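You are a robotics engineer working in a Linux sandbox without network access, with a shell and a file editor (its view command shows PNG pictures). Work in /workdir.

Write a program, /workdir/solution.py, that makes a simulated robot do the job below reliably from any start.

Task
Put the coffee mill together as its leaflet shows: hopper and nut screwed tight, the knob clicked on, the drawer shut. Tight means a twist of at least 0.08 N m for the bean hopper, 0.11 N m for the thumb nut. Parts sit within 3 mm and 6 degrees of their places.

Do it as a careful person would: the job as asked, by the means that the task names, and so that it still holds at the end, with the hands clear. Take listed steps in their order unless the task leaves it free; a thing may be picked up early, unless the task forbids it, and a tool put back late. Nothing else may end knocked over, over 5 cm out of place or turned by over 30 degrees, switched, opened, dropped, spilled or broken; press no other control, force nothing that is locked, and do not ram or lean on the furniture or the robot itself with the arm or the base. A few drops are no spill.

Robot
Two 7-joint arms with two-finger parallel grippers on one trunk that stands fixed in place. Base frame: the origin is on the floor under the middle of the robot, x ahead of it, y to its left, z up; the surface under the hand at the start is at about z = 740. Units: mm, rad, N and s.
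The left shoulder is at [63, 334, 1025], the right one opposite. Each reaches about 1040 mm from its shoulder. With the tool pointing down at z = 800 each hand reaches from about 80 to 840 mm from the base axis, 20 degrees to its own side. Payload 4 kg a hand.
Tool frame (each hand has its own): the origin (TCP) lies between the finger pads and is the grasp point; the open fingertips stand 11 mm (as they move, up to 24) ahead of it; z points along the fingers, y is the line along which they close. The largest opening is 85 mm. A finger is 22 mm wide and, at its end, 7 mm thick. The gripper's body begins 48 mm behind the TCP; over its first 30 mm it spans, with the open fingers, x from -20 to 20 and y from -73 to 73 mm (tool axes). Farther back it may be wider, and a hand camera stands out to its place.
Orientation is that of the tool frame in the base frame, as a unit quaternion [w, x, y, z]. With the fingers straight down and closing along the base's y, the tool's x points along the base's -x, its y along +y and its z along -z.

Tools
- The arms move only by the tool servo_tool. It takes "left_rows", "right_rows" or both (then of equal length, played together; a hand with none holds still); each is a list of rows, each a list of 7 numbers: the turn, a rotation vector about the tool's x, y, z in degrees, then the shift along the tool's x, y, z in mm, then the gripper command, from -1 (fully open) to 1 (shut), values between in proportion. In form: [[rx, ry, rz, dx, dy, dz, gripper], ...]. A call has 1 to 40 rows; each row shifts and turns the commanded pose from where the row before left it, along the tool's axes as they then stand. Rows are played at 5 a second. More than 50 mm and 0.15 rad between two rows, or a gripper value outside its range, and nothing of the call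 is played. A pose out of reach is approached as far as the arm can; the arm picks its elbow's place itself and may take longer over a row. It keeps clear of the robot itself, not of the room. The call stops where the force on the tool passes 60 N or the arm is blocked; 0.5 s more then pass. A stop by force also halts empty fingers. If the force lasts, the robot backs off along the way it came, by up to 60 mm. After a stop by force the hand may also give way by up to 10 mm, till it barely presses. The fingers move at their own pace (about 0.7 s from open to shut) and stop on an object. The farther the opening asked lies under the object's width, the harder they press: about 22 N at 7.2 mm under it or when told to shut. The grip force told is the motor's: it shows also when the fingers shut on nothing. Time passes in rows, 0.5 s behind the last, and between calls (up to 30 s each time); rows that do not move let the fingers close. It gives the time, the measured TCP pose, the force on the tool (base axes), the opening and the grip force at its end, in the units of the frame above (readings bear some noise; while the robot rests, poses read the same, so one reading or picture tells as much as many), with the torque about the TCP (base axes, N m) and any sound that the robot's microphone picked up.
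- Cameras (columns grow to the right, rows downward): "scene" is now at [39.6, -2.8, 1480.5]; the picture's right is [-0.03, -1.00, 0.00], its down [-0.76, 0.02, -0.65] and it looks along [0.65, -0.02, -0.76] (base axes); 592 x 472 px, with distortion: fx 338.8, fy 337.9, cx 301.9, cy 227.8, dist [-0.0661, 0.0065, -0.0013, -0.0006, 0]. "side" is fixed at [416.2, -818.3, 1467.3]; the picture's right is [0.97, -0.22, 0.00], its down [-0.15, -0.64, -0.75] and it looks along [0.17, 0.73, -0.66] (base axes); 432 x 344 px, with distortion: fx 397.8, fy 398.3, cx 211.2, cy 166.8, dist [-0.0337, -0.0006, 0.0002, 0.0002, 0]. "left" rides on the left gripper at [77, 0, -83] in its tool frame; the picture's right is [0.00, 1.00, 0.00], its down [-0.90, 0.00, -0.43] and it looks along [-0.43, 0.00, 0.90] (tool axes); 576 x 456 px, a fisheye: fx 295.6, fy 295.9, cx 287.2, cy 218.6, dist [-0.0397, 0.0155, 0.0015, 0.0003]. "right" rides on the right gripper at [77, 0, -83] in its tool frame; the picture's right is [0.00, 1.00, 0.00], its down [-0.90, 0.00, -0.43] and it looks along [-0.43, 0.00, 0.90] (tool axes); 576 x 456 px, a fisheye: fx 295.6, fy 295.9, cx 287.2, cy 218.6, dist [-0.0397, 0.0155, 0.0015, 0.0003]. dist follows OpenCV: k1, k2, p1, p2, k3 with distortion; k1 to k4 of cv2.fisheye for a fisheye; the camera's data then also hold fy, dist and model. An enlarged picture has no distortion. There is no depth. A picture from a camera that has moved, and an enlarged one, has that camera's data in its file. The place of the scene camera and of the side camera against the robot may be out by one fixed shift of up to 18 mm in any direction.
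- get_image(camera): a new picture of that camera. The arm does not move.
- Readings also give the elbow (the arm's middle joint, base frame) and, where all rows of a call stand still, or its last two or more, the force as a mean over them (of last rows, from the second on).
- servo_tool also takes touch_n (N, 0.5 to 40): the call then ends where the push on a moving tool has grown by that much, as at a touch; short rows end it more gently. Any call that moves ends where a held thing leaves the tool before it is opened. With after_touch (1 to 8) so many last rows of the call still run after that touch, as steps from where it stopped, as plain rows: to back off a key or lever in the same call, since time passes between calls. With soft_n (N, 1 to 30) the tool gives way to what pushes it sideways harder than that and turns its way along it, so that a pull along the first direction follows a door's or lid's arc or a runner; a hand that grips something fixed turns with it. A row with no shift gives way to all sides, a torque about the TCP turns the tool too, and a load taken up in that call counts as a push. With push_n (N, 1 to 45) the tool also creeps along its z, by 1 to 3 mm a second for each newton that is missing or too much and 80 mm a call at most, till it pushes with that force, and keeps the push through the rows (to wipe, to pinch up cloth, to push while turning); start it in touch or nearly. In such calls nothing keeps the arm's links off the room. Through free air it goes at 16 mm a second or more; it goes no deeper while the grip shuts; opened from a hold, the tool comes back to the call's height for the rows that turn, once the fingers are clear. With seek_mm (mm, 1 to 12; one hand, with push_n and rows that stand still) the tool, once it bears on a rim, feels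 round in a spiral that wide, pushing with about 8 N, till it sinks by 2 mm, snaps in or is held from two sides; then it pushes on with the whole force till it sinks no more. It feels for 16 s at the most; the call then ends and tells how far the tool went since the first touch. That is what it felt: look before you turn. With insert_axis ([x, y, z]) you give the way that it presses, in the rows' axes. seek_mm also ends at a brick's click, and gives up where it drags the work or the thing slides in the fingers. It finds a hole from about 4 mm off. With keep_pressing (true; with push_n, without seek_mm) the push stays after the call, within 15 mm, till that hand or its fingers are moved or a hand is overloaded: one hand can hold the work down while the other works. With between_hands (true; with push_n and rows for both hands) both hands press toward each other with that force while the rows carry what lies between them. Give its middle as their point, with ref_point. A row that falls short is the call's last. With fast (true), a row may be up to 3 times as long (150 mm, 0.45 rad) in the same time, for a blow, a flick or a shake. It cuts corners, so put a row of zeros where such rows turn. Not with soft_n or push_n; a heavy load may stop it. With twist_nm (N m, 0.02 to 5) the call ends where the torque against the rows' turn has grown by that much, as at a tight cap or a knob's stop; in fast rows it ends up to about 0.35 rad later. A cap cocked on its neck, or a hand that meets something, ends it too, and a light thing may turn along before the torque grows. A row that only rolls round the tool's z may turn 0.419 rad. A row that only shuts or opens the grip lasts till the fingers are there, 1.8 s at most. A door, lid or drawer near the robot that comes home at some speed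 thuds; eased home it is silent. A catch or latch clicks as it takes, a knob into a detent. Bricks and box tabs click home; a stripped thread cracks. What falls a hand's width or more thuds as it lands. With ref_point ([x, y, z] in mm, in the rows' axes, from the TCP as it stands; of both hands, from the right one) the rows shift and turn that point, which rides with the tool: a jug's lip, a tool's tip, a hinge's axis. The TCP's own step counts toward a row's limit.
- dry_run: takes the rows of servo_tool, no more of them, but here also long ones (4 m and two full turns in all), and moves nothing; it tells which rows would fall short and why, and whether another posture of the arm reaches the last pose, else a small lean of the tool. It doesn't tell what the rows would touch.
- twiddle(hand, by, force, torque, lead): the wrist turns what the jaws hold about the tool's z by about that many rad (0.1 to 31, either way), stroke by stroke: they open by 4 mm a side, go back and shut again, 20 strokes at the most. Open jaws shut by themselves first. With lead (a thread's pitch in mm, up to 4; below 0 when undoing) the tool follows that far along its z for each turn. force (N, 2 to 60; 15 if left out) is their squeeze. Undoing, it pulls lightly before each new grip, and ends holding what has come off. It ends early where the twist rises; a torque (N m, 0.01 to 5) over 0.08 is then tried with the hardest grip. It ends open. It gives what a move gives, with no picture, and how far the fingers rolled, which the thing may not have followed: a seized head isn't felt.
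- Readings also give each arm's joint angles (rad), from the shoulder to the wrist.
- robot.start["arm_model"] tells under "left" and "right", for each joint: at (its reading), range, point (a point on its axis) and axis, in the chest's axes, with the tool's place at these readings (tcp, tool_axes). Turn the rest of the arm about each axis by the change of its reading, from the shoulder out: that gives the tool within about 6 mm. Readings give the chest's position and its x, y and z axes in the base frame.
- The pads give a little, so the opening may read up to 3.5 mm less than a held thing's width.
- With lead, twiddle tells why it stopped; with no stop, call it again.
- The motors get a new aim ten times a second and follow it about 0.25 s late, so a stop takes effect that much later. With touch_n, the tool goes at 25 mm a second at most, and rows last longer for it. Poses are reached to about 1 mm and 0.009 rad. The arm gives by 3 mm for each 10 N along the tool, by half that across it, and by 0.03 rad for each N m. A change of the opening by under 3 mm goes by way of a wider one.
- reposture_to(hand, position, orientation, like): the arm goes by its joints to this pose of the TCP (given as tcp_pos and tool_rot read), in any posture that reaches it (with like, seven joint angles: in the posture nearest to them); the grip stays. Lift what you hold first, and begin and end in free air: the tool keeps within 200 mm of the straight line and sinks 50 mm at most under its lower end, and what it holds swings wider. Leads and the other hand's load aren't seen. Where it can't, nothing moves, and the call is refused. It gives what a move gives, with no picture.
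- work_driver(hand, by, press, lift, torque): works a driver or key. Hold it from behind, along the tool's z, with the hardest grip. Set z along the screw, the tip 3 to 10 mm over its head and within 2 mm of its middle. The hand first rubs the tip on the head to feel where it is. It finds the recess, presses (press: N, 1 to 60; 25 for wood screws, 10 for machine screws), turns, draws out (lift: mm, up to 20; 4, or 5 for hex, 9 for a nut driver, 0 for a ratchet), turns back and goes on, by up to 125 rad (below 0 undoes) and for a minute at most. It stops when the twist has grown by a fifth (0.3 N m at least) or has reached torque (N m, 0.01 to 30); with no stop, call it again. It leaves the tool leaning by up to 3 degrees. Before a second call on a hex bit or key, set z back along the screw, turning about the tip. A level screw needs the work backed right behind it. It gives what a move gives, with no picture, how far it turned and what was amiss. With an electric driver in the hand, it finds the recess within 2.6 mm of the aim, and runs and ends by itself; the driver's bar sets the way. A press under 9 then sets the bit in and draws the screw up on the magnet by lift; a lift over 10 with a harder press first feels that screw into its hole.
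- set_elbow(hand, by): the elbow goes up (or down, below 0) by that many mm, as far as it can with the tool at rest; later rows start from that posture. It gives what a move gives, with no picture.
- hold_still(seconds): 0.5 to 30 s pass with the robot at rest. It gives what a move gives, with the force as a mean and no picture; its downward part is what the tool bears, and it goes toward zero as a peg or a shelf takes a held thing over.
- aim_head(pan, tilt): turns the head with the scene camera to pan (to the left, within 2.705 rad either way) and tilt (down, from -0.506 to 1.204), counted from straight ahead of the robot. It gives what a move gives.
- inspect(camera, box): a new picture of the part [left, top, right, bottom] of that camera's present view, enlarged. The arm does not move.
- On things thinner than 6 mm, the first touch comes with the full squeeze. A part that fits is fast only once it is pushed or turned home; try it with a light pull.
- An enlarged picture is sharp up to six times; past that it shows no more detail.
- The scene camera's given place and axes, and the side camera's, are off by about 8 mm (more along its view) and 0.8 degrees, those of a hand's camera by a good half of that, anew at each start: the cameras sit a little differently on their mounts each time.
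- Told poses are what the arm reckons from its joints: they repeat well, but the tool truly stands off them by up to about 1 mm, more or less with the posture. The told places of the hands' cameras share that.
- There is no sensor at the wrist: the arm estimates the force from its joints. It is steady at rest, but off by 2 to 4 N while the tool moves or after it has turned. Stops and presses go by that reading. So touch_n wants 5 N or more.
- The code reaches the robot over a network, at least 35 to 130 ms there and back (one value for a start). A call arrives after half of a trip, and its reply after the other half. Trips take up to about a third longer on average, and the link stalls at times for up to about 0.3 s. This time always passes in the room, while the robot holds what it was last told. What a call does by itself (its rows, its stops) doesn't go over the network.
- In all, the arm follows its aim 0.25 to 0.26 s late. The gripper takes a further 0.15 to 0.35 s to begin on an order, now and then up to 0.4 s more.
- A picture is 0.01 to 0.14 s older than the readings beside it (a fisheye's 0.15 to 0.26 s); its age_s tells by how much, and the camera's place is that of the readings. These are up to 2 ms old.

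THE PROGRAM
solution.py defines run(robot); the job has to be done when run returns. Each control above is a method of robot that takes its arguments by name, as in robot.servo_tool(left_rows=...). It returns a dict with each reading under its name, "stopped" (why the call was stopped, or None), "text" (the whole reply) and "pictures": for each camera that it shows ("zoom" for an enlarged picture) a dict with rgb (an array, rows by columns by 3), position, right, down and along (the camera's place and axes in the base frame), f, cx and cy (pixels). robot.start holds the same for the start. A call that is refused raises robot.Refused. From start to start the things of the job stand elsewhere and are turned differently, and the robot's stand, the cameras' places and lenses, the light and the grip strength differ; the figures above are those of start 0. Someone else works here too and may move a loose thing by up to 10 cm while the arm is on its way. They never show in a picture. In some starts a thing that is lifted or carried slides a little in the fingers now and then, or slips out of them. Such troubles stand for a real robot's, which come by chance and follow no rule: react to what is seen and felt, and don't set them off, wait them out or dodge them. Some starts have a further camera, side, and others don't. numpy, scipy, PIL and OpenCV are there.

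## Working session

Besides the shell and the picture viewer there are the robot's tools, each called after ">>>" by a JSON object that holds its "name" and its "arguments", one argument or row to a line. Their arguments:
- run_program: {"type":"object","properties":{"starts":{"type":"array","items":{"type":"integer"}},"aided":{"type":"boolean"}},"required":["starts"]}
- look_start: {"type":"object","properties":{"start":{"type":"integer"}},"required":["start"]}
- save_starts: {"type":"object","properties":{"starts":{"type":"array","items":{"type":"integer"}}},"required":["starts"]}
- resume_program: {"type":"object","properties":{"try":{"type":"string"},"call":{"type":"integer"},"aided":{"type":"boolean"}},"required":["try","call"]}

Start 0 reads:
clock: 0.0
left_tcp_pos: [373.8, 40.5, 1028.5]
left_tool_rot: [0.0, 0.0, 1.0, 0.0]
left_wrist_force: [0.0, 0.0, 0.0]
left_torque: [0.0, 0.0, 0.0]
left_opening: 85.1
left_gripper_force: 0.1
left_joint angles: [0.675, 0.305, -0.091, 1.55, 0.03, 1.286, 2.372]
left_elbow: [162.1, 255.1, 1426.0]
right_tcp_pos: [438.0, -321.9, 1102.8]
right_tool_rot: [0.0, 0.001, 1.0, -0.001]
right_wrist_force: [0.0, 0.0, 0.0]
right_torque: [0.0, 0.0, 0.0]
right_opening: 85.1
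right_gripper_force: 0.1
right_joint angles: [-0.901, 0.517, -1.506, 1.478, 0.517, 1.62, 2.573]
right_elbow: [177.0, -495.4, 1394.1]
chest position: [-0.2, -0.1, 1024.7]
chest axes: [[1.0, 0.0004, 0.0], [-0.0004, 1.0, 0.0], [0.0, 0.0, 1.0]]
head pan, tilt: [-0.028, 0.867]
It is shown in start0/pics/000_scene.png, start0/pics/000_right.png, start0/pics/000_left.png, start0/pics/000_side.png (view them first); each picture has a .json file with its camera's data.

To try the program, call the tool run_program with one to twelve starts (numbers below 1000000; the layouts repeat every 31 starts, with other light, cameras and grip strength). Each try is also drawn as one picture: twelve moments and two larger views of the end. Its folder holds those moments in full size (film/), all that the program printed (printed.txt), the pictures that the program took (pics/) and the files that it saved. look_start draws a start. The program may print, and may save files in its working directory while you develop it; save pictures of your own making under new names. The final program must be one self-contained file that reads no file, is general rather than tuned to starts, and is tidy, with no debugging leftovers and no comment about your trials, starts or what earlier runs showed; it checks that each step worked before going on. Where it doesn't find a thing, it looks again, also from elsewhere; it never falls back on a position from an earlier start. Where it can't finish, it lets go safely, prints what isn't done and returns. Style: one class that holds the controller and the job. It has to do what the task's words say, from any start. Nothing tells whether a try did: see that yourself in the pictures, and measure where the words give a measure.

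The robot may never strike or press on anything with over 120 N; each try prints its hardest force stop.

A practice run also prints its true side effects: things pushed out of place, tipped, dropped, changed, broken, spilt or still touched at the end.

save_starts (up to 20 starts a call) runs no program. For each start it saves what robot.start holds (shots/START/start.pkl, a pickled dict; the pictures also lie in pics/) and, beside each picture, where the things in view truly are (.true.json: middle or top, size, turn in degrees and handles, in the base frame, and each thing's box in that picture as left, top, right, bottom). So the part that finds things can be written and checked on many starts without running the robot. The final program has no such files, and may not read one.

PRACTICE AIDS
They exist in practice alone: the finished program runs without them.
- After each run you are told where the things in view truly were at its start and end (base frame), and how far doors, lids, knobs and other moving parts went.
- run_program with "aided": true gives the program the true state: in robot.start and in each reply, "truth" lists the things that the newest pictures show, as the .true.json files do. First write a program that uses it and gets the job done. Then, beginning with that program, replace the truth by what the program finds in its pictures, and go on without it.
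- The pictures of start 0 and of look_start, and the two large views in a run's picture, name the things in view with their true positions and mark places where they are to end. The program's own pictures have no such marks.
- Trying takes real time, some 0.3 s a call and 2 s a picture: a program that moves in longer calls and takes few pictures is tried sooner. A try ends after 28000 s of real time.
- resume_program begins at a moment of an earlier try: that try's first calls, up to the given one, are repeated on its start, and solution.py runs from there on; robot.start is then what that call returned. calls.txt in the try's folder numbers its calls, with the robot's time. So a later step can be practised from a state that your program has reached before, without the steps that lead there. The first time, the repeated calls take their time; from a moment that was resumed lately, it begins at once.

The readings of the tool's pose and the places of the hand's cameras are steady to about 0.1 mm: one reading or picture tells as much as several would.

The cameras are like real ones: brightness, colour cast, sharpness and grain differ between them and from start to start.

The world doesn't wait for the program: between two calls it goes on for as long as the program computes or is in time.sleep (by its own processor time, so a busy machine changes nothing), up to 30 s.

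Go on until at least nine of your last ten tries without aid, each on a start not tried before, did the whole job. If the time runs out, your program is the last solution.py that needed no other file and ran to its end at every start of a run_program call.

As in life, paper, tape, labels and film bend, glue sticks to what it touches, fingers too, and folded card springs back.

```bash
cd /workdir; ls -laR . | head -50; cat start0/pics/*.json; nproc; free -g; python3 -V; pip list 2>/dev/null
```

```text
.:
total 16
drwxr-xr-x  4 agent agent 4096 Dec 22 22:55 .
drwxr-xr-x 22 root  root  4096 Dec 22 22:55 ..
drwxr-xr-x  2 agent agent 4096 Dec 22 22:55 pics
drwxr-xr-x  3 agent agent 4096 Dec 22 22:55 start0

./pics:
total 8
drwxr-xr-x 2 agent agent 4096 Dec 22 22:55 .
drwxr-xr-x 4 agent agent 4096 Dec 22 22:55 ..

./start0:
total 12
drwxr-xr-x 3 agent agent 4096 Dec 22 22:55 .
drwxr-xr-x 4 agent agent 4096 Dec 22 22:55 ..
drwxr-xr-x 2 agent agent 4096 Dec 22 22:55 pics

./start0/pics:
total 1308
drwxr-xr-x 2 agent agent   4096 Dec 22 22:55 .
drwxr-xr-x 3 agent agent   4096 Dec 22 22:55 ..
-rw-r--r-- 1 agent agent    270 Jan  1  1970 000_left.json
-rw-r--r-- 1 agent agent 293600 Jan  1  1970 000_left.png
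-rw-r--r-- 1 agent agent    267 Jan  1  1970 000_right.json
-rw-r--r-- 1 agent agent 342139 Jan  1  1970 000_right.png
-rw-r--r-- 1 agent agent    275 Jan  1  1970 000_scene.json
-rw-r--r-- 1 agent agent 431979 Jan  1  1970 000_scene.png
-rw-r--r-- 1 agent agent    275 Jan  1  1970 000_side.json
-rw-r--r-- 1 agent agent 240518 Jan  1  1970 000_side.png
{"position": [297.4, 40.3, 1112.4], "right": [0.0004, 1.0, -0.0003], "down": [0.9029, -0.0002, 0.4299], "along": [0.4299, -0.0004, -0.9029], "f": 295.6, "cx": 287.2, "cy": 218.6, "fy": 295.9, "dist": [-0.0397, 0.0155, 0.0015, 0.0003], "model": "fisheye", "age_s": 0.181}{"position": [361.1, -321.7, 1185.4], "right": [0.002, 1.0, -0.0017], "down": [0.9029, -0.0009, 0.43], "along": [0.43, -0.0023, -0.9029], "f": 295.6, "cx": 287.2, "cy": 218.6, "fy": 295.9, "dist": [-0.0397, 0.0155, 0.0015, 0.0003], "model": "fisheye", "age_s": 0.199}{"position": [39.6, -2.8, 1480.5], "right": [-0.0283, -0.9996, 0.0], "down": [-0.7629, 0.0216, -0.6461], "along": [0.6459, -0.0183, -0.7632], "f": 338.8, "cx": 301.9, "cy": 227.8, "fy": 337.9, "dist": [-0.0661, 0.0065, -0.0013, -0.0006, 0], "model": "radial", "age_s": 0.027}{"position": [416.2, -818.3, 1467.3], "right": [0.975, -0.2221, 0.0], "down": [-0.1463, -0.6424, -0.7523], "along": [0.1671, 0.7335, -0.6588], "f": 397.8, "cx": 211.2, "cy": 166.8, "fy": 398.3, "dist": [-0.0337, -0.0006, 0.0002, 0.0002, 0], "model": "radial", "age_s": 0.049}2
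               total        used        free      shared  buff/cache   available
Mem:               3           0           3           0           0           3
Swap:              0           0           0
Python 3.13.15
```

View /workdir/start0/pics/000_scene.png

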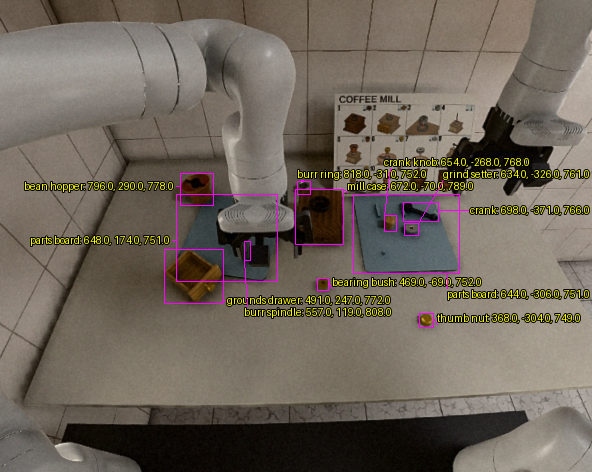

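View /workdir/start0/pics/000_right.png

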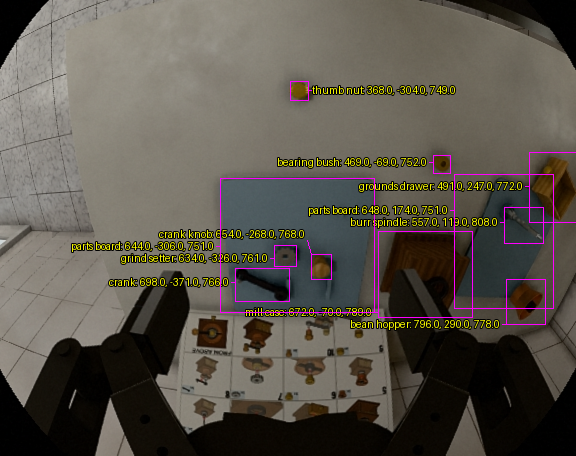

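View /workdir/start0/pics/000_left.png

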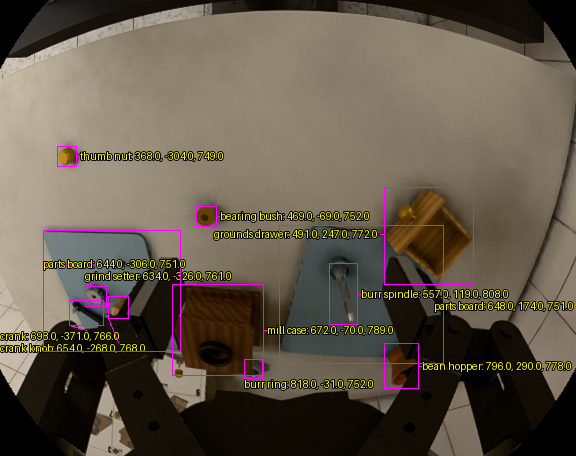

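View /workdir/start0/pics/000_side.png

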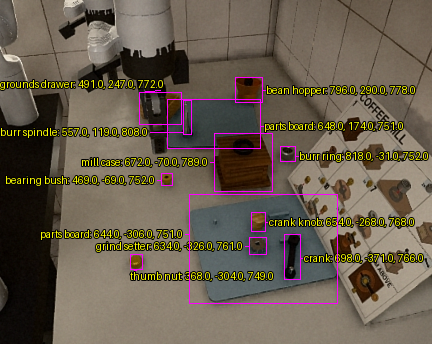

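>>> {"name": "save_starts", "arguments": {
  "starts": [0,1,2,3,4,5,6,7,8,9,10,11,12,13,14,15,16,17,18,19]
}}

```text
shots/0: start.pkl, pics/000_scene.true.json, pics/000_right.true.json, pics/000_left.true.json, pics/000_side.true.json
shots/1: start.pkl, pics/000_scene.true.json, pics/000_right.true.json, pics/000_left.true.json, pics/000_side.true.json
shots/2: start.pkl, pics/000_scene.true.json, pics/000_right.true.json, pics/000_left.true.json, pics/000_side.true.json
shots/3: start.pkl, pics/000_scene.true.json, pics/000_right.true.json, pics/000_left.true.json, pics/000_side.true.json
shots/4: start.pkl, pics/000_scene.true.json, pics/000_right.true.json, pics/000_left.true.json, pics/000_side.true.json
shots/5: start.pkl, pics/000_scene.true.json, pics/000_right.true.json, pics/000_left.true.json, pics/000_side.true.json
shots/6: start.pkl, pics/000_scene.true.json, pics/000_right.true.json, pics/000_left.true.json, pics/000_side.true.json
shots/7: start.pkl, pics/000_scene.true.json, pics/000_right.true.json, pics/000_left.true.json, pics/000_side.true.json
shots/8: start.pkl, pics/000_scene.true.json, pics/000_right.true.json, pics/000_left.true.json, pics/000_side.true.json
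shots/9: start.pkl, pics/000_scene.true.json, pics/000_right.true.json, pics/000_left.true.json, pics/000_side.true.json
shots/10: start.pkl, pics/000_scene.true.json, pics/000_right.true.json, pics/000_left.true.json, pics/000_side.true.json
shots/11: start.pkl, pics/000_scene.true.json, pics/000_right.true.json, pics/000_left.true.json, pics/000_side.true.json
shots/12: start.pkl, pics/000_scene.true.json, pics/000_right.true.json, pics/000_left.true.json, pics/000_side.true.json
shots/13: start.pkl, pics/000_scene.true.json, pics/000_right.true.json, pics/000_left.true.json, pics/000_side.true.json
shots/14: start.pkl, pics/000_scene.true.json, pics/000_right.true.json, pics/000_left.true.json, pics/000_side.true.json
shots/15: start.pkl, pics/000_scene.true.json, pics/000_right.true.json, pics/000_left.true.json, pics/000_side.true.json
shots/16: start.pkl, pics/000_scene.true.json, pics/000_right.true.json, pics/000_left.true.json, pics/000_side.true.json
shots/17: start.pkl, pics/000_scene.true.json, pics/000_right.true.json, pics/000_left.true.json, pics/000_side.true.json
shots/18: start.pkl, pics/000_scene.true.json, pics/000_right.true.json, pics/000_left.true.json, pics/000_side.true.json
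shots/19: start.pkl, pics/000_scene.true.json, pics/000_right.true.json, pics/000_left.true.json, pics/000_side.true.json
```

```bash
cd /workdir; ls shots shots/0 shots/0/pics; cat shots/0/pics/*scene.true.json; python3 -c "
import pickle
d=pickle.load(open('shots/0/start.pkl','rb'))
for k,v in d.items():
    if k!='pictures': print(k,':',v)
print({k:{a:b for a,b in v.items() if a!='rgb'} for k,v in d['pictures'].items()})
"; python3 -c "
import cv2,scipy,numpy,PIL;print(cv2.__version__,scipy.__version__,numpy.__version__,PIL.__version__)"; python3 -c "import matplotlib"; python3 -c "import torch";python3 -c "import sklearn"; which gcc g++ cc
```

```text
shots:
0
1
10
11
12
13
14
15
16
17
18
19
2
3
4
5
6
7
8
9

shots/0:
pics
start.pkl

shots/0/pics:
000_left.json
000_left.png
000_left.true.json
000_right.json
000_right.png
000_right.true.json
000_scene.json
000_scene.png
000_scene.true.json
000_side.json
000_side.png
000_side.true.json
{"time_s": 0.0, "things": [{"name": "mill case", "centre": [672.0, -70.0, 789.0], "size": [132.0, 132.0, 98.0], "yaw": 176.0, "tilt": 0, "foot_top_z": [740.0, 838.0], "box": [295, 189, 343, 244]}, {"name": "grounds drawer", "centre": [491.0, 247.0, 772.0], "size": [96.0, 124.0, 52.0], "yaw": -37.0, "tilt": 5, "foot_top_z": [739.0, 804.0], "box": [164, 249, 223, 303]}, {"name": "burr ring", "centre": [818.0, -31.0, 752.0], "size": [39.0, 39.0, 24.0], "yaw": 158.0, "tilt": 0, "foot_top_z": [740.0, 764.0], "box": [297, 181, 310, 194]}, {"name": "burr spindle", "centre": [557.0, 119.0, 808.0], "size": [26.0, 26.0, 120.0], "yaw": -100.0, "tilt": 0, "foot_top_z": [748.0, 868.0], "box": [244, 241, 250, 260]}, {"name": "bearing bush", "centre": [469.0, -69.0, 752.0], "size": [25.0, 25.0, 23.0], "yaw": -161.0, "tilt": 0, "foot_top_z": [740.0, 763.0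], "box": [317, 278, 328, 290]}, {"name": "grind setter", "centre": [634.0, -326.0, 761.0], "size": [38.0, 38.0, 10.0], "yaw": -90.0, "tilt": 0, "foot_top_z": [756.0, 766.0], "box": [404, 223, 418, 235]}, {"name": "crank", "centre": [698.0, -371.0, 766.0], "size": [104.0, 24.0, 26.0], "yaw": -116.0, "tilt": 6, "foot_top_z": [748.0, 785.0], "box": [403, 202, 438, 221]}, {"name": "bean hopper", "centre": [796.0, 290.0, 778.0], "size": [90.0, 90.0, 67.0], "yaw": 60.0, "tilt": 9, "foot_top_z": [738.0, 818.0], "box": [180, 173, 213, 205]}, {"name": "thumb nut", "centre": [368.0, -304.0, 749.0], "size": [26.0, 26.0, 19.0], "yaw": -176.0, "tilt": 0, "foot_top_z": [740.0, 759.0], "box": [419, 313, 433, 327]}, {"name": "crank knob", "centre": [654.0, -268.0, 768.0], "size": [32.0, 32.0, 40.0], "yaw": 8.0, "tilt": 0, "foot_top_z": [748.0, 788.0], "box": [384, 215, 396, 231]}, {"name": "parts board", "centre": [644.0, -306.0, 751.0], "size": [250.0, 280.0, 22.0], "yaw": -90.0, "tilt": 0, "foot_top_z": [740.0, 762.0], "box": [353, 194, 459, 273]}, {"name": "parts board", "centre": [648.0, 174.0, 751.0], "size": [250.0, 280.0, 22.0], "yaw": -100.0, "tilt": 0, "foot_top_z": [740.0, 762.0], "box": [176, 194, 277, 281]}]}stopped : None
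text : clock: 0.0
left_tcp_pos: [373.8, 40.5, 1028.5]
left_tool_rot: [0.0, 0.0, 1.0, 0.0]
left_wrist_force: [0.0, 0.0, 0.0]
left_torque: [0.0, 0.0, 0.0]
left_opening: 85.1
left_gripper_force: 0.1
left_joint angles: [0.675, 0.305, -0.091, 1.55, 0.03, 1.286, 2.372]
left_elbow: [162.1, 255.1, 1426.0]
right_tcp_pos: [438.0, -321.9, 1102.8]
right_tool_rot: [0.0, 0.001, 1.0, -0.001]
right_wrist_force: [0.0, 0.0, 0.0]
right_torque: [0.0, 0.0, 0.0]
right_opening: 85.1
right_gripper_force: 0.1
right_joint angles: [-0.901, 0.517, -1.506, 1.478, 0.517, 1.62, 2.573]
right_elbow: [177.0, -495.4, 1394.1]
chest position: [-0.2, -0.1, 1024.7]
chest axes: [[1.0, 0.0004, 0.0], [-0.0004, 1.0, 0.0], [0.0, 0.0, 1.0]]
head pan, tilt: [-0.028, 0.867]
clock : 0.0
left_tcp_pos : [373.8, 40.5, 1028.5]
left_tool_rot : [0.0, 0.0, 1.0, 0.0]
left_wrist_force : [0.0, 0.0, 0.0]
left_torque : [0.0, 0.0, 0.0]
left_opening : 85.1
left_gripper_force : 0.1
left_joint angles : [0.675, 0.305, -0.091, 1.55, 0.03, 1.286, 2.372]
left_elbow : [162.1, 255.1, 1426.0]
right_tcp_pos : [438.0, -321.9, 1102.8]
right_tool_rot : [0.0, 0.001, 1.0, -0.001]
right_wrist_force : [0.0, 0.0, 0.0]
right_torque : [0.0, 0.0, 0.0]
right_opening : 85.1
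right_gripper_force : 0.1
right_joint angles : [-0.901, 0.517, -1.506, 1.478, 0.517, 1.62, 2.573]
right_elbow : [177.0, -495.4, 1394.1]
chest position : [-0.2, -0.1, 1024.7]
chest axes : [[1.0, 0.0004, 0.0], [-0.0004, 1.0, 0.0], [0.0, 0.0, 1.0]]
head pan, tilt : [-0.028, 0.867]
arm_model : {'left': {'at': [0.67509, 0.30631, -0.09128, 1.55055, 0.02897, 1.28631, 2.37138], 'range': [[-3.05433, 3.05433], [-2.19911, 2.19911], [-3.05433, 3.05433], [0.03491, 2.53073], [-3.05433, 3.05433], [-2.04204, 2.04204], [-3.05433, 3.05433]], 'point': [[60.0, 330.0, -128.4], [63.4, 334.2, 0.0], [116.9, 299.5, 200.6], [162.0, 255.3, 401.4], [301.2, 111.4, 343.0], [374.0, 40.5, 313.2], [373.9, 40.4, 145.7]], 'axis': [[0.0, 0.0, -1.0], [0.625, 0.7807, 0.0], [0.2354, -0.1884, 0.9535], [0.6901, 0.7232, -0.0275], [0.6889, -0.6682, -0.281], [0.6963, 0.7178, 0.0003], [0.0001, 0.0004, -1.0]], 'slides': [False, False, False, False, False, False, False], 'tcp': [373.9, 40.5, 3.7], 'tool_axes': [[-1.0, 0.0, -0.0001], [0.0, 1.0, 0.0004], [0.0001, 0.0004, -1.0]]}, 'right': {'at': [-0.90094, 0.51609, -1.50604, 1.47864, 0.51679, 1.61949, 2.57209], 'range': [[-3.05433, 3.05433], [-2.19911, 2.19911], [-3.05433, 3.05433], [0.03491, 2.53073], [-3.05433, 3.05433], [-2.04204, 2.04204], [-3.05433, 3.05433]], 'point': [[60.0, -330.0, -128.4], [55.8, -333.3, 0.0], [115.3, -418.7, 183.0], [176.6, -495.5, 369.1], [349.0, -378.9, 382.3], [438.1, -321.8, 387.4], [438.0, -321.8, 220.0]], 'axis': [[0.0, 0.0, 1.0], [0.7839, 0.6209, 0.0], [-0.3064, 0.3868, -0.8698], [-0.4882, 0.7205, 0.4924], [-0.8419, -0.5375, -0.0483], [-0.5381, 0.8429, -0.0012], [-0.0003, 0.0012, 1.0]], 'slides': [False, False, False, False, False, False, False], 'tcp': [438.1, -322.0, 77.9], 'tool_axes': [[-1.0, 0.0014, -0.0003], [0.0014, 1.0, -0.0012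], [0.0003, -0.0012, -1.0]]}}
{'scene': {'position': array([  39.6,   -2.8, 1480.5]), 'right': array([-0.0283, -0.9996,  0.    ]), 'down': array([-0.7629,  0.0216, -0.6461]), 'along': array([ 0.6459, -0.0183, -0.7632]), 'f': 338.8, 'cx': 301.9, 'cy': 227.8, 'fy': 337.9, 'dist': array([-0.0661,  0.0065, -0.0013, -0.0006,  0.    ]), 'model': 'radial', 'age_s': 0.027}, 'right': {'position': array([ 361.1, -321.7, 1185.4]), 'right': array([ 0.002 ,  1.    , -0.0017]), 'down': array([ 9.029e-01, -9.000e-04,  4.300e-01]), 'along': array([ 0.43  , -0.0023, -0.9029]), 'f': 295.6, 'cx': 287.2, 'cy': 218.6, 'fy': 295.9, 'dist': array([-0.0397,  0.0155,  0.0015,  0.0003]), 'model': 'fisheye', 'age_s': 0.199}, 'left': {'position': array([ 297.4,   40.3, 1112.4]), 'right': array([ 4.e-04,  1.e+00, -3.e-04]), 'down': array([ 9.029e-01, -2.000e-04,  4.299e-01]), 'along': array([ 4.299e-01, -4.000e-04, -9.029e-01]), 'f': 295.6, 'cx': 287.2, 'cy': 218.6, 'fy': 295.9, 'dist': array([-0.0397,  0.0155,  0.0015,  0.0003]), 'model': 'fisheye', 'age_s': 0.181}, 'side': {'position': array([ 416.2, -818.3, 1467.3]), 'right': array([ 0.975 , -0.2221,  0.    ]), 'down': array([-0.1463, -0.6424, -0.7523]), 'along': array([ 0.1671,  0.7335, -0.6588]), 'f': 397.8, 'cx': 211.2, 'cy': 166.8, 'fy': 398.3, 'dist': array([-0.0337, -0.0006,  0.0002,  0.0002,  0.    ]), 'model': 'radial', 'age_s': 0.049}}
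4.12.0 1.16.1 2.3.5 12.3.0Traceback (most recent call last):
  File "<string>", line 1, in <module>
    import matplotlib
ModuleNotFoundError: No module named 'matplotlib'
Traceback (most recent call last):
  File "<string>", line 1, in <module>
    import torch
ModuleNotFoundError: No module named 'torch'
Traceback (most recent call last):
  File "<string>", line 1, in <module>
    import sklearn
ModuleNotFoundError: No module named 'sklearn'
which: no gcc in (/usr/local/sbin:/usr/local/bin:/usr/sbin:/usr/bin:/sbin:/bin)
which: no g++ in (/usr/local/sbin:/usr/local/bin:/usr/sbin:/usr/bin:/sbin:/bin)
which: no cc in (/usr/local/sbin:/usr/local/bin:/usr/sbin:/usr/bin:/sbin:/bin)
```

```bash
cd /workdir; cat > tr.py <<'E'
import json,glob,sys
def truth(s):
    T={}
    for f in glob.glob(f'shots/{s}/pics/*.true.json'):
        for t in json.load(open(f))['things']:
            T[(t['name'],tuple(t['centre']))]=t
    return sorted(T.values(),key=lambda t:t['name'])
if __name__=='__main__':
  for s in sys.argv[1:]:
    print('start',s)
    for t in truth(s): print('  ',t['name'],t['centre'],t['size'],t['yaw'],t['tilt'],t['foot_top_z'],{k:v for k,v in t.items() if k not in('name','centre','size','yaw','tilt','foot_top_z','box')} or '')
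E
python3 tr.py 1 2 3 4 5 6 7 8
cat > solution.py <<'E'
def run(robot):
    r=robot.inspect(camera='scene',box=[325,85,485,205])
    r=robot.inspect(camera='right',box=[170,300,400,456])
    r=robot.inspect(camera='side',box=[280,80,432,330])
    r=robot.inspect(camera='right',box=[220,200,380,320])
    r=robot.inspect(camera='left',box=[160,270,290,390])
    r=robot.inspect(camera='left',box=[290,180,490,340])
    print(r['text'])
E
python3 - <<'E'
from PIL import Image
W=Image.new('RGB',(592*3,472*3))
for i in range(9):
    W.paste(Image.open(f'/workdir/shots/{i+1}/pics/000_scene.png'),(592*(i%3),472*(i//3)))
W.save('/tmp/m.png')
E
```

```text
start 1
   bean hopper [799.0, 315.0, 778.0] [90.0, 90.0, 67.0] -139.0 10 [735.0, 821.0] 
   bearing bush [676.0, -335.0, 760.0] [25.0, 25.0, 23.0] -169.0 0 [748.0, 771.0] 
   burr ring [534.0, 262.0, 760.0] [39.0, 39.0, 24.0] 157.0 0 [748.0, 772.0] 
   burr spindle [534.0, 199.0, 808.0] [26.0, 26.0, 120.0] -106.0 0 [748.0, 868.0] 
   crank [532.0, -62.0, 753.0] [104.0, 24.0, 26.0] -83.0 0 [740.0, 766.0] 
   crank knob [450.0, -159.0, 760.0] [32.0, 32.0, 40.0] 12.0 0 [740.0, 780.0] 
   grind setter [634.0, -266.0, 761.0] [38.0, 38.0, 10.0] -90.0 0 [756.0, 766.0] 
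   grounds drawer [631.0, 394.0, 772.0] [96.0, 124.0, 52.0] -88.0 6 [739.0, 805.0] 
   mill case [648.0, -3.0, 789.0] [132.0, 132.0, 98.0] -92.0 0 [740.0, 838.0] 
   parts board [644.0, -246.0, 751.0] [250.0, 280.0, 22.0] -90.0 0 [740.0, 762.0] 
   parts board [630.0, 244.0, 751.0] [250.0, 280.0, 22.0] -106.0 0 [740.0, 762.0] 
   thumb nut [712.0, -121.0, 757.0] [26.0, 26.0, 19.0] -55.0 0 [748.0, 767.0] 
start 2
   bean hopper [699.0, 403.0, 781.0] [90.0, 90.0, 67.0] 3.0 0 [748.0, 815.0] 
   bearing bush [698.0, -111.0, 760.0] [25.0, 25.0, 23.0] -11.0 0 [748.0, 771.0] 
   burr ring [563.0, 222.0, 758.0] [39.0, 39.0, 24.0] 19.0 22 [738.0, 779.0] 
   burr spindle [632.0, 246.0, 808.0] [26.0, 26.0, 120.0] -94.0 0 [748.0, 868.0] 
   crank [604.0, -280.0, 761.0] [104.0, 24.0, 26.0] -69.0 0 [748.0, 774.0] 
   crank knob [831.0, -213.0, 768.0] [32.0, 32.0, 40.0] 102.0 0 [748.0, 788.0] 
   grind setter [724.0, -177.0, 761.0] [38.0, 38.0, 10.0] -89.0 0 [756.0, 766.0] 
   grounds drawer [747.0, 253.0, 774.0] [96.0, 124.0, 52.0] 174.0 0 [748.0, 800.0] 
   mill case [734.0, 69.0, 789.0] [132.0, 132.0, 98.0] -82.0 0 [740.0, 838.0] 
   parts board [733.0, -157.0, 751.0] [250.0, 280.0, 22.0] -89.0 0 [740.0, 762.0] 
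   parts board [717.0, 310.0, 751.0] [250.0, 280.0, 22.0] -94.0 0 [740.0, 762.0] 
   thumb nut [556.0, 76.0, 749.0] [26.0, 26.0, 19.0] -109.0 0 [740.0, 759.0] 
start 3
   bean hopper [667.0, 349.0, 781.0] [90.0, 90.0, 67.0] -158.0 0 [748.0, 815.0] 
   bearing bush [684.0, -200.0, 760.0] [25.0, 25.0, 23.0] 149.0 0 [748.0, 771.0] 
   burr ring [577.0, 223.0, 760.0] [39.0, 39.0, 24.0] 63.0 0 [748.0, 772.0] 
   burr spindle [641.0, 163.0, 808.0] [26.0, 26.0, 120.0] -85.0 0 [748.0, 868.0] 
   crank [586.0, 93.0, 753.0] [104.0, 24.0, 26.0] -179.0 0 [740.0, 766.0] 
   crank knob [659.0, -146.0, 768.0] [32.0, 32.0, 40.0] 74.0 0 [748.0, 788.0] 
   grind setter [679.0, -265.0, 761.0] [38.0, 38.0, 10.0] -90.0 0 [756.0, 766.0] 
   grounds drawer [764.0, 183.0, 774.0] [96.0, 124.0, 52.0] -85.0 0 [748.0, 800.0] 
   mill case [704.0, -5.0, 789.0] [132.0, 132.0, 98.0] -88.0 0 [740.0, 838.0] 
   parts board [715.0, 240.0, 751.0] [250.0, 280.0, 22.0] -85.0 0 [740.0, 762.0] 
   thumb nut [511.0, -79.0, 749.0] [26.0, 26.0, 19.0] -94.0 0 [740.0, 759.0] 
start 4
   bean hopper [712.0, 337.0, 778.0] [90.0, 90.0, 67.0] -108.0 9 [736.0, 820.0] 
   bearing bush [480.0, 54.0, 752.0] [25.0, 25.0, 23.0] 75.0 0 [740.0, 763.0] 
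   burr ring [598.0, 287.0, 760.0] [39.0, 39.0, 24.0] 90.0 0 [748.0, 772.0] 
   burr spindle [600.0, 96.0, 808.0] [26.0, 26.0, 120.0] -81.0 0 [748.0, 868.0] 
   crank [660.0, -406.0, 761.0] [104.0, 24.0, 26.0] 161.0 0 [748.0, 774.0] 
   crank knob [690.0, -179.0, 768.0] [32.0, 32.0, 40.0] 109.0 0 [748.0, 788.0] 
   grind setter [629.0, -315.0, 761.0] [38.0, 38.0, 10.0] -90.0 0 [756.0, 766.0] 
   grounds drawer [803.0, 127.0, 774.0] [96.0, 124.0, 52.0] 20.0 0 [748.0, 800.0] 
   mill case [646.0, -69.0, 789.0] [132.0, 132.0, 98.0] -96.0 0 [740.0, 838.0] 
   parts board [639.0, -295.0, 751.0] [250.0, 280.0, 22.0] -90.0 0 [740.0, 762.0] 
   parts board [668.0, 177.0, 751.0] [250.0, 280.0, 22.0] -81.0 0 [740.0, 762.0] 
   thumb nut [452.0, -291.0, 749.0] [26.0, 26.0, 19.0] -118.0 0 [740.0, 759.0] 
start 5
   bean hopper [658.0, 201.0, 781.0] [90.0, 90.0, 67.0] 22.0 0 [748.0, 815.0] 
   bearing bush [764.0, -227.0, 760.0] [25.0, 25.0, 23.0] 13.0 0 [748.0, 771.0] 
   burr ring [544.0, 8.0, 760.0] [39.0, 39.0, 24.0] 100.0 0 [748.0, 772.0] 
   burr spindle [595.0, 31.0, 808.0] [26.0, 26.0, 120.0] -84.0 0 [748.0, 868.0] 
   crank [660.0, -427.0, 761.0] [104.0, 24.0, 26.0] 4.0 0 [748.0, 774.0] 
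   crank knob [498.0, -219.0, 760.0] [32.0, 32.0, 40.0] -17.0 0 [740.0, 780.0] 
   grind setter [683.0, -364.0, 761.0] [38.0, 38.0, 10.0] -89.0 0 [756.0, 766.0] 
   grounds drawer [720.0, 59.0, 774.0] [96.0, 124.0, 52.0] 57.0 0 [748.0, 800.0] 
   mill case [675.0, -121.0, 789.0] [132.0, 132.0, 98.0] -97.0 0 [740.0, 838.0] 
   parts board [667.0, 109.0, 751.0] [250.0, 280.0, 22.0] -84.0 0 [740.0, 762.0] 
   parts board [692.0, -344.0, 751.0] [250.0, 280.0, 22.0] -89.0 0 [740.0, 762.0] 
   thumb nut [515.0, -148.0, 749.0] [26.0, 26.0, 19.0] -161.0 0 [740.0, 759.0] 
start 6
   bean hopper [592.0, 324.0, 780.0] [90.0, 90.0, 67.0] 9.0 13 [735.0, 824.0] 
   bearing bush [589.0, -207.0, 760.0] [25.0, 25.0, 23.0] -144.0 0 [748.0, 771.0] 
   burr ring [688.0, 267.0, 760.0] [39.0, 39.0, 24.0] 163.0 0 [748.0, 772.0] 
   burr spindle [584.0, 119.0, 808.0] [26.0, 26.0, 120.0] -93.0 0 [748.0, 868.0] 
   crank [673.0, -162.0, 758.0] [104.0, 24.0, 26.0] 169.0 16 [739.0, 776.0] 
   crank knob [682.0, -388.0, 768.0] [32.0, 32.0, 40.0] 139.0 0 [748.0, 788.0] 
   grind setter [638.0, -320.0, 761.0] [38.0, 38.0, 10.0] -91.0 0 [756.0, 766.0] 
   grounds drawer [699.0, 121.0, 774.0] [96.0, 124.0, 52.0] 77.0 0 [748.0, 800.0] 
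   mill case [513.0, -56.0, 789.0] [132.0, 132.0, 98.0] -27.0 0 [740.0, 838.0] 
   parts board [648.0, -300.0, 751.0] [250.0, 280.0, 22.0] -91.0 0 [740.0, 762.0] 
   parts board [667.0, 185.0, 751.0] [250.0, 280.0, 22.0] -93.0 0 [740.0, 762.0] 
   thumb nut [441.0, -219.0, 749.0] [26.0, 26.0, 19.0] 80.0 0 [740.0, 759.0] 
start 7
   bean hopper [831.0, 374.0, 778.0] [90.0, 90.0, 67.0] 108.0 9 [736.0, 821.0] 
   bearing bush [473.0, -184.0, 752.0] [25.0, 25.0, 23.0] 128.0 0 [740.0, 763.0] 
   burr ring [437.0, 277.0, 752.0] [39.0, 39.0, 24.0] 52.0 0 [740.0, 764.0] 
   burr spindle [609.0, 185.0, 808.0] [26.0, 26.0, 120.0] -90.0 0 [748.0, 868.0] 
   crank [743.0, -162.0, 768.0] [104.0, 24.0, 26.0] 108.0 9 [748.0, 789.0] 
   crank knob [655.0, -383.0, 761.0] [32.0, 32.0, 40.0] 160.0 139 [731.0, 791.0] 
   grind setter [684.0, -221.0, 761.0] [38.0, 38.0, 10.0] -89.0 0 [756.0, 766.0] 
   grounds drawer [682.0, 292.0, 774.0] [96.0, 124.0, 52.0] 13.0 0 [748.0, 800.0] 
   mill case [703.0, 44.0, 789.0] [132.0, 132.0, 98.0] -92.0 0 [740.0, 838.0] 
   parts board [693.0, -201.0, 751.0] [250.0, 280.0, 22.0] -89.0 0 [740.0, 762.0] 
   parts board [689.0, 255.0, 751.0] [250.0, 280.0, 22.0] -90.0 0 [740.0, 762.0] 
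   thumb nut [577.0, -180.0, 757.0] [26.0, 26.0, 19.0] -54.0 0 [748.0, 767.0] 
start 8
   bean hopper [707.0, 148.0, 781.0] [90.0, 90.0, 67.0] -176.0 0 [748.0, 815.0] 
   bearing bush [661.0, -376.0, 760.0] [25.0, 25.0, 23.0] -46.0 0 [748.0, 771.0] 
   burr ring [523.0, 245.0, 760.0] [39.0, 39.0, 24.0] 53.0 0 [748.0, 772.0] 
   burr spindle [584.0, 91.0, 808.0] [26.0, 26.0, 120.0] -85.0 0 [748.0, 868.0] 
   coffee mill leaflet [861.0, -333.0, 873.0] [420.0, 193.0, 265.0] -95.0 0 [740.0, 1005.0] 
   crank [482.0, -167.0, 753.0] [104.0, 24.0, 26.0] 62.0 0 [740.0, 766.0] 
   crank knob [645.0, -240.0, 768.0] [32.0, 32.0, 40.0] -79.0 0 [748.0, 788.0] 
   grind setter [616.0, -307.0, 761.0] [38.0, 38.0, 10.0] -95.0 0 [756.0, 766.0] 
   grounds drawer [462.0, -30.0, 766.0] [96.0, 124.0, 52.0] -112.0 0 [740.0, 792.0] 
   mill case [659.0, -70.0, 789.0] [132.0, 132.0, 98.0] -90.0 0 [740.0, 838.0] 
   parts board [627.0, -288.0, 751.0] [250.0, 280.0, 22.0] -95.0 0 [740.0, 762.0] 
   parts board [658.0, 167.0, 751.0] [250.0, 280.0, 22.0] -85.0 0 [740.0, 762.0] 
   thumb nut [497.0, -423.0, 753.0] [26.0, 26.0, 19.0] -9.0 90 [738.0, 767.0] 
```

View /tmp/m.png

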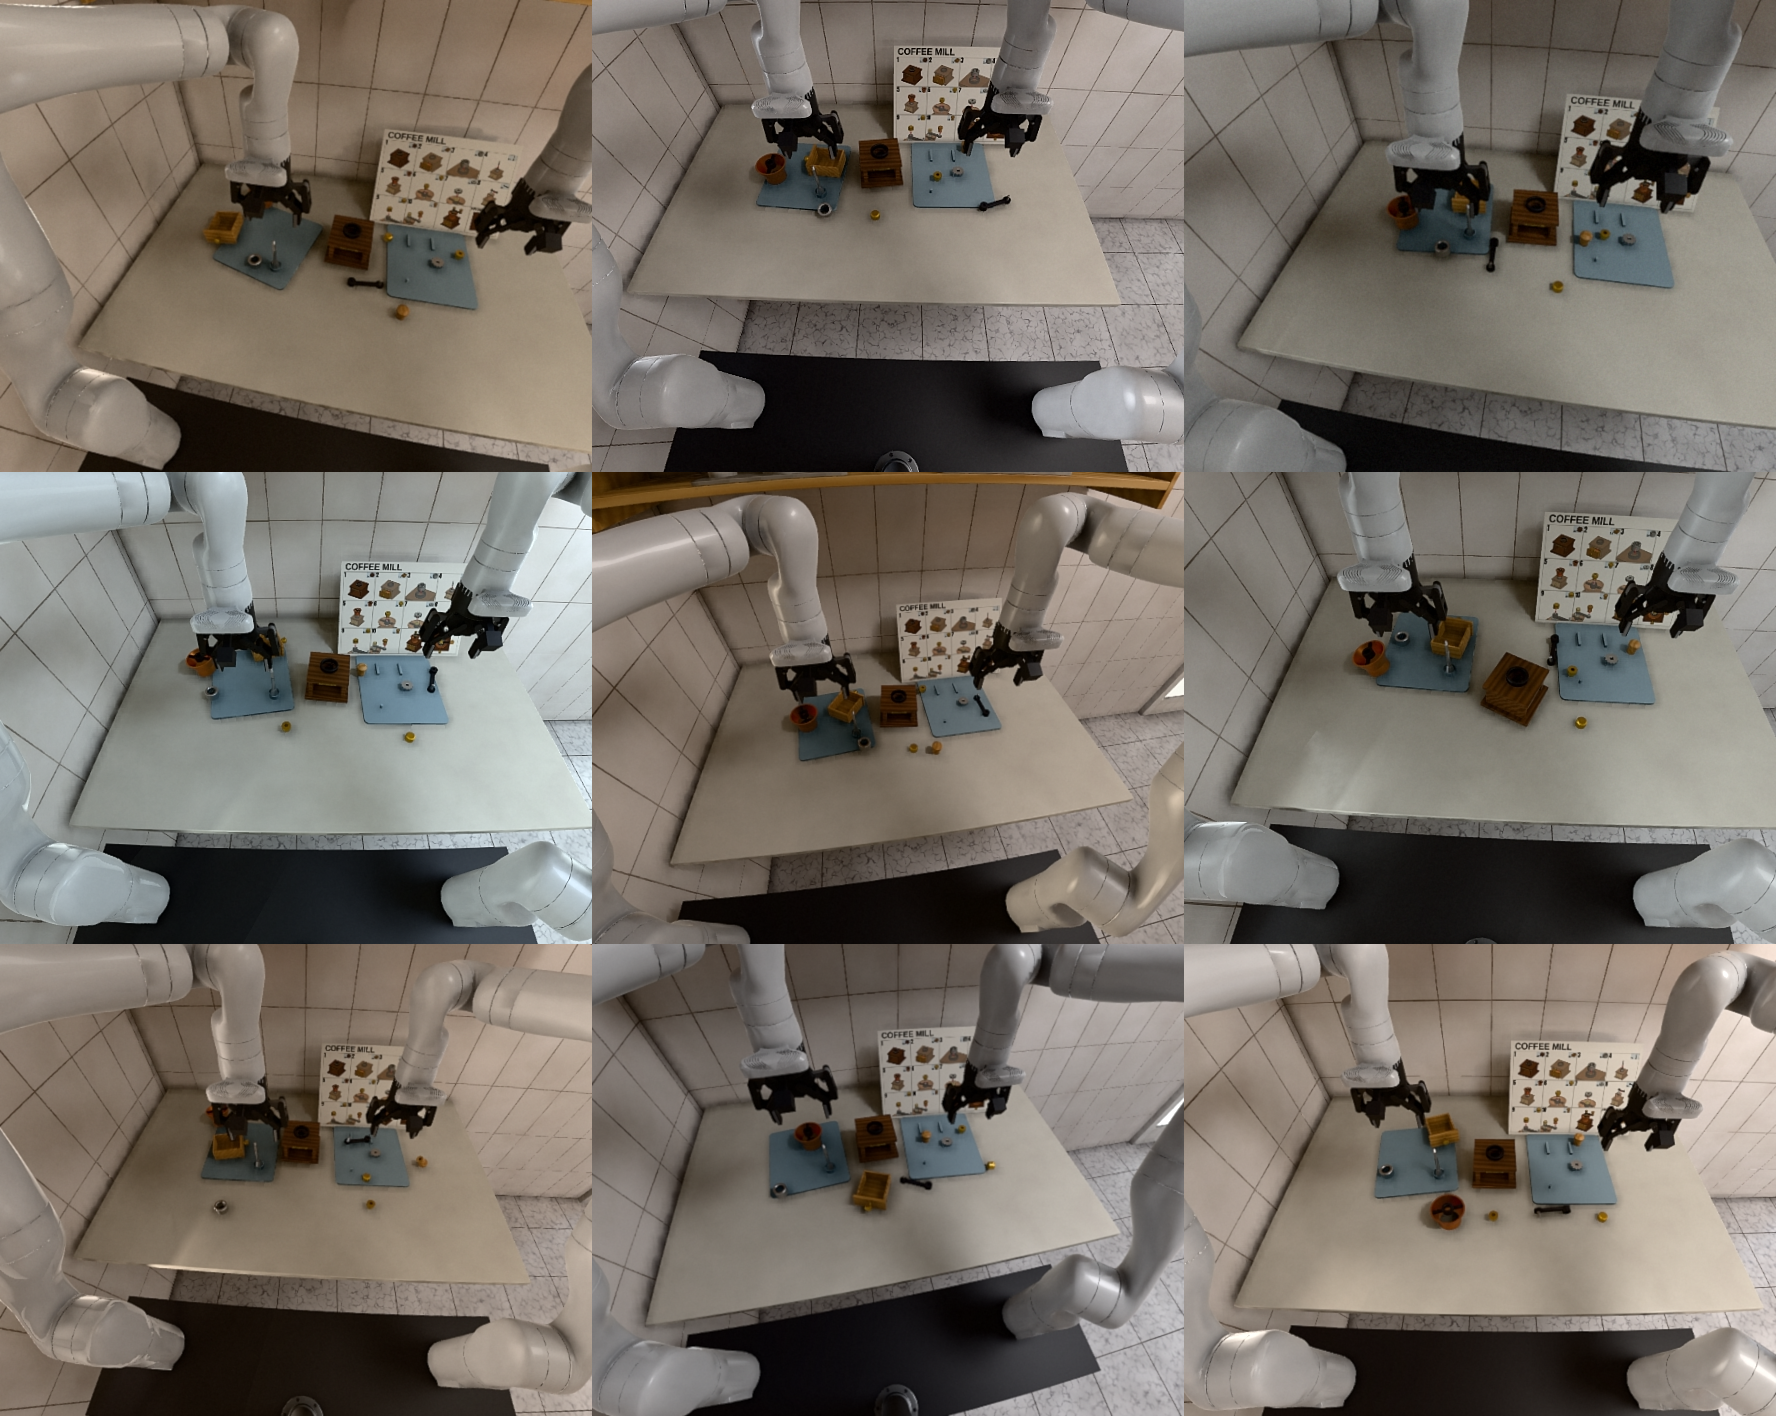

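>>> {"name": "run_program", "arguments": {
  "starts": [0],
  "aided": true
}}

```text
start 0: the program ran to its end; ended at 0 s after 6 calls; force stops 0; side effects: none; picture: runs/002_start0/film.png
truly, at the start (base frame, mm): mill case middle [672.0, -70.0, 789.0], turned 176.0 degrees; grounds drawer middle [491.0, 247.0, 772.0], turned -37.0 degrees; burr ring middle [818.0, -31.0, 752.0], turned 158.0 degrees; burr spindle middle [557.0, 119.0, 808.0], turned -100.0 degrees; bearing bush middle [469.0, -69.0, 752.0], turned -161.0 degrees; grind setter middle [634.0, -326.0, 761.0], turned -90.0 degrees; crank middle [698.0, -371.0, 766.0], turned -116.0 degrees; bean hopper middle [796.0, 290.0, 778.0], turned 60.0 degrees; thumb nut middle [368.0, -304.0, 749.0], turned -176.0 degrees; crank knob middle [654.0, -268.0, 768.0], turned 8.0 degrees; parts board middle [644.0, -306.0, 751.0], turned -90.0 degrees; parts board middle [648.0, 174.0, 751.0], turned -100.0 degrees
truly, at the end (base frame, mm): mill case middle [672.0, -70.0, 789.0], turned 176.0 degrees; grounds drawer middle [491.0, 247.0, 772.0], turned -37.0 degrees; burr ring middle [818.0, -31.0, 752.0], turned 158.0 degrees; burr spindle middle [557.0, 119.0, 808.0], turned -100.0 degrees; bearing bush middle [469.0, -69.0, 752.0], turned -161.0 degrees; grind setter middle [634.0, -326.0, 761.0], turned -90.0 degrees; crank middle [698.0, -371.0, 766.0], turned -116.0 degrees; bean hopper middle [796.0, 290.0, 778.0], turned 60.0 degrees; thumb nut middle [368.0, -304.0, 749.0], turned -176.0 degrees; crank knob middle [654.0, -268.0, 768.0], turned 8.0 degrees; parts board middle [644.0, -306.0, 751.0], turned -90.0 degrees; parts board middle [648.0, 174.0, 751.0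], turned -100.0 degrees
2.16 times; it has an f, cx and cy of its own
```

```bash
cd /workdir; ls -R runs/002_start0 | head -50; cat runs/002_start0/printed.txt; cat runs/002_start0/calls.txt; cat runs/002_start0/pics/*zoom.json | head -c 1500; python3 -c "
from PIL import Image;import glob
for f in sorted(glob.glob('runs/002_start0/pics/*.png')): print(f,Image.open(f).size)"
```

```text
runs/002_start0:
calls.txt
film
film.png
pics
printed.txt
solution.py

runs/002_start0/film:
00_0s.png
01_0s.png
02_0s.png
03_0s.png
04_0s.png
05_0s.png
06_0s.png
07_0s.png
08_0s.png
09_0s.png
10_0s.png
11_0s.png

runs/002_start0/pics:
000_left.json
000_left.png
000_right.json
000_right.png
000_scene.json
000_scene.png
000_side.json
000_side.png
001_zoom.json
001_zoom.png
002_zoom.json
002_zoom.png
003_zoom.json
003_zoom.png
004_zoom.json
004_zoom.png
005_zoom.json
005_zoom.png
006_zoom.json
006_zoom.png
2.16 times; it has an f, cx and cy of its own
1 0.1 s inspect
2 0.1 s inspect
3 0.1 s inspect
4 0.2 s inspect
5 0.2 s inspect
6 0.3 s inspect
{"position": [39.6, -2.8, 1480.5], "right": [-0.0286, -0.9996, 0.0], "down": [-0.7629, 0.0218, -0.6461], "along": [0.6459, -0.0185, -0.7632], "f": 1208.5, "cx": -82.5, "cy": 541.9, "age_s": 0.044}{"position": [361.0, -321.9, 1185.4], "right": [0.0025, 1.0, -0.002], "down": [0.9027, -0.0013, 0.4302], "along": [0.4302, -0.0028, -0.9027], "f": 511.8, "cx": 294.3, "cy": -82.6, "age_s": 0.2}{"position": [416.2, -818.3, 1467.3], "right": [0.975, -0.2221, 0.0], "down": [-0.1463, -0.6424, -0.7523], "along": [0.1671, 0.7335, -0.6588], "f": 538.5, "cx": 124.2, "cy": 118.7, "age_s": 0.067}{"position": [361.0, -321.9, 1185.5], "right": [0.0026, 1.0, -0.002], "down": [0.9027, -0.0014, 0.4302], "along": [0.4302, -0.0029, -0.9027], "f": 985.0, "cx": 239.0, "cy":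 136.2, "age_s": 0.19}{"position": [297.6, 40.1, 1112.5], "right": [0.0008, 1.0, -0.0007], "down": [0.9027, -0.0004, 0.4303], "along": [0.4303, -0.0009, -0.9027], "f": 1049.7, "cx": 564.4, "cy": -184.4, "age_s": 0.199}{"position": [297.5, 40.1, 1112.5], "right": [0.0008, 1.0, -0.0007], "down": [0.9027, -0.0004, 0.4303], "along": [0.4303, -0.0009, -0.9027], "f": 639.2, "cx": -6.2, "cy": 165.0, "age_s": 0.182}runs/002_start0/pics/000_left.png (576, 456)
runs/002_start0/pics/000_right.png (576, 456)
runs/002_start0/pics/000_scene.png (592, 472)
runs/002_start0/pics/000_side.png (432, 344)
runs/002_start0/pics/001_zoom.png (592, 476)
runs/002_start0/pics/002_zoom.png (576, 576)
runs/002_start0/pics/003_zoom.png (432, 343)
runs/002_start0/pics/004_zoom.png (576, 576)
runs/002_start0/pics/005_zoom.png (576, 576)
runs/002_start0/pics/006_zoom.png (576, 576)
```

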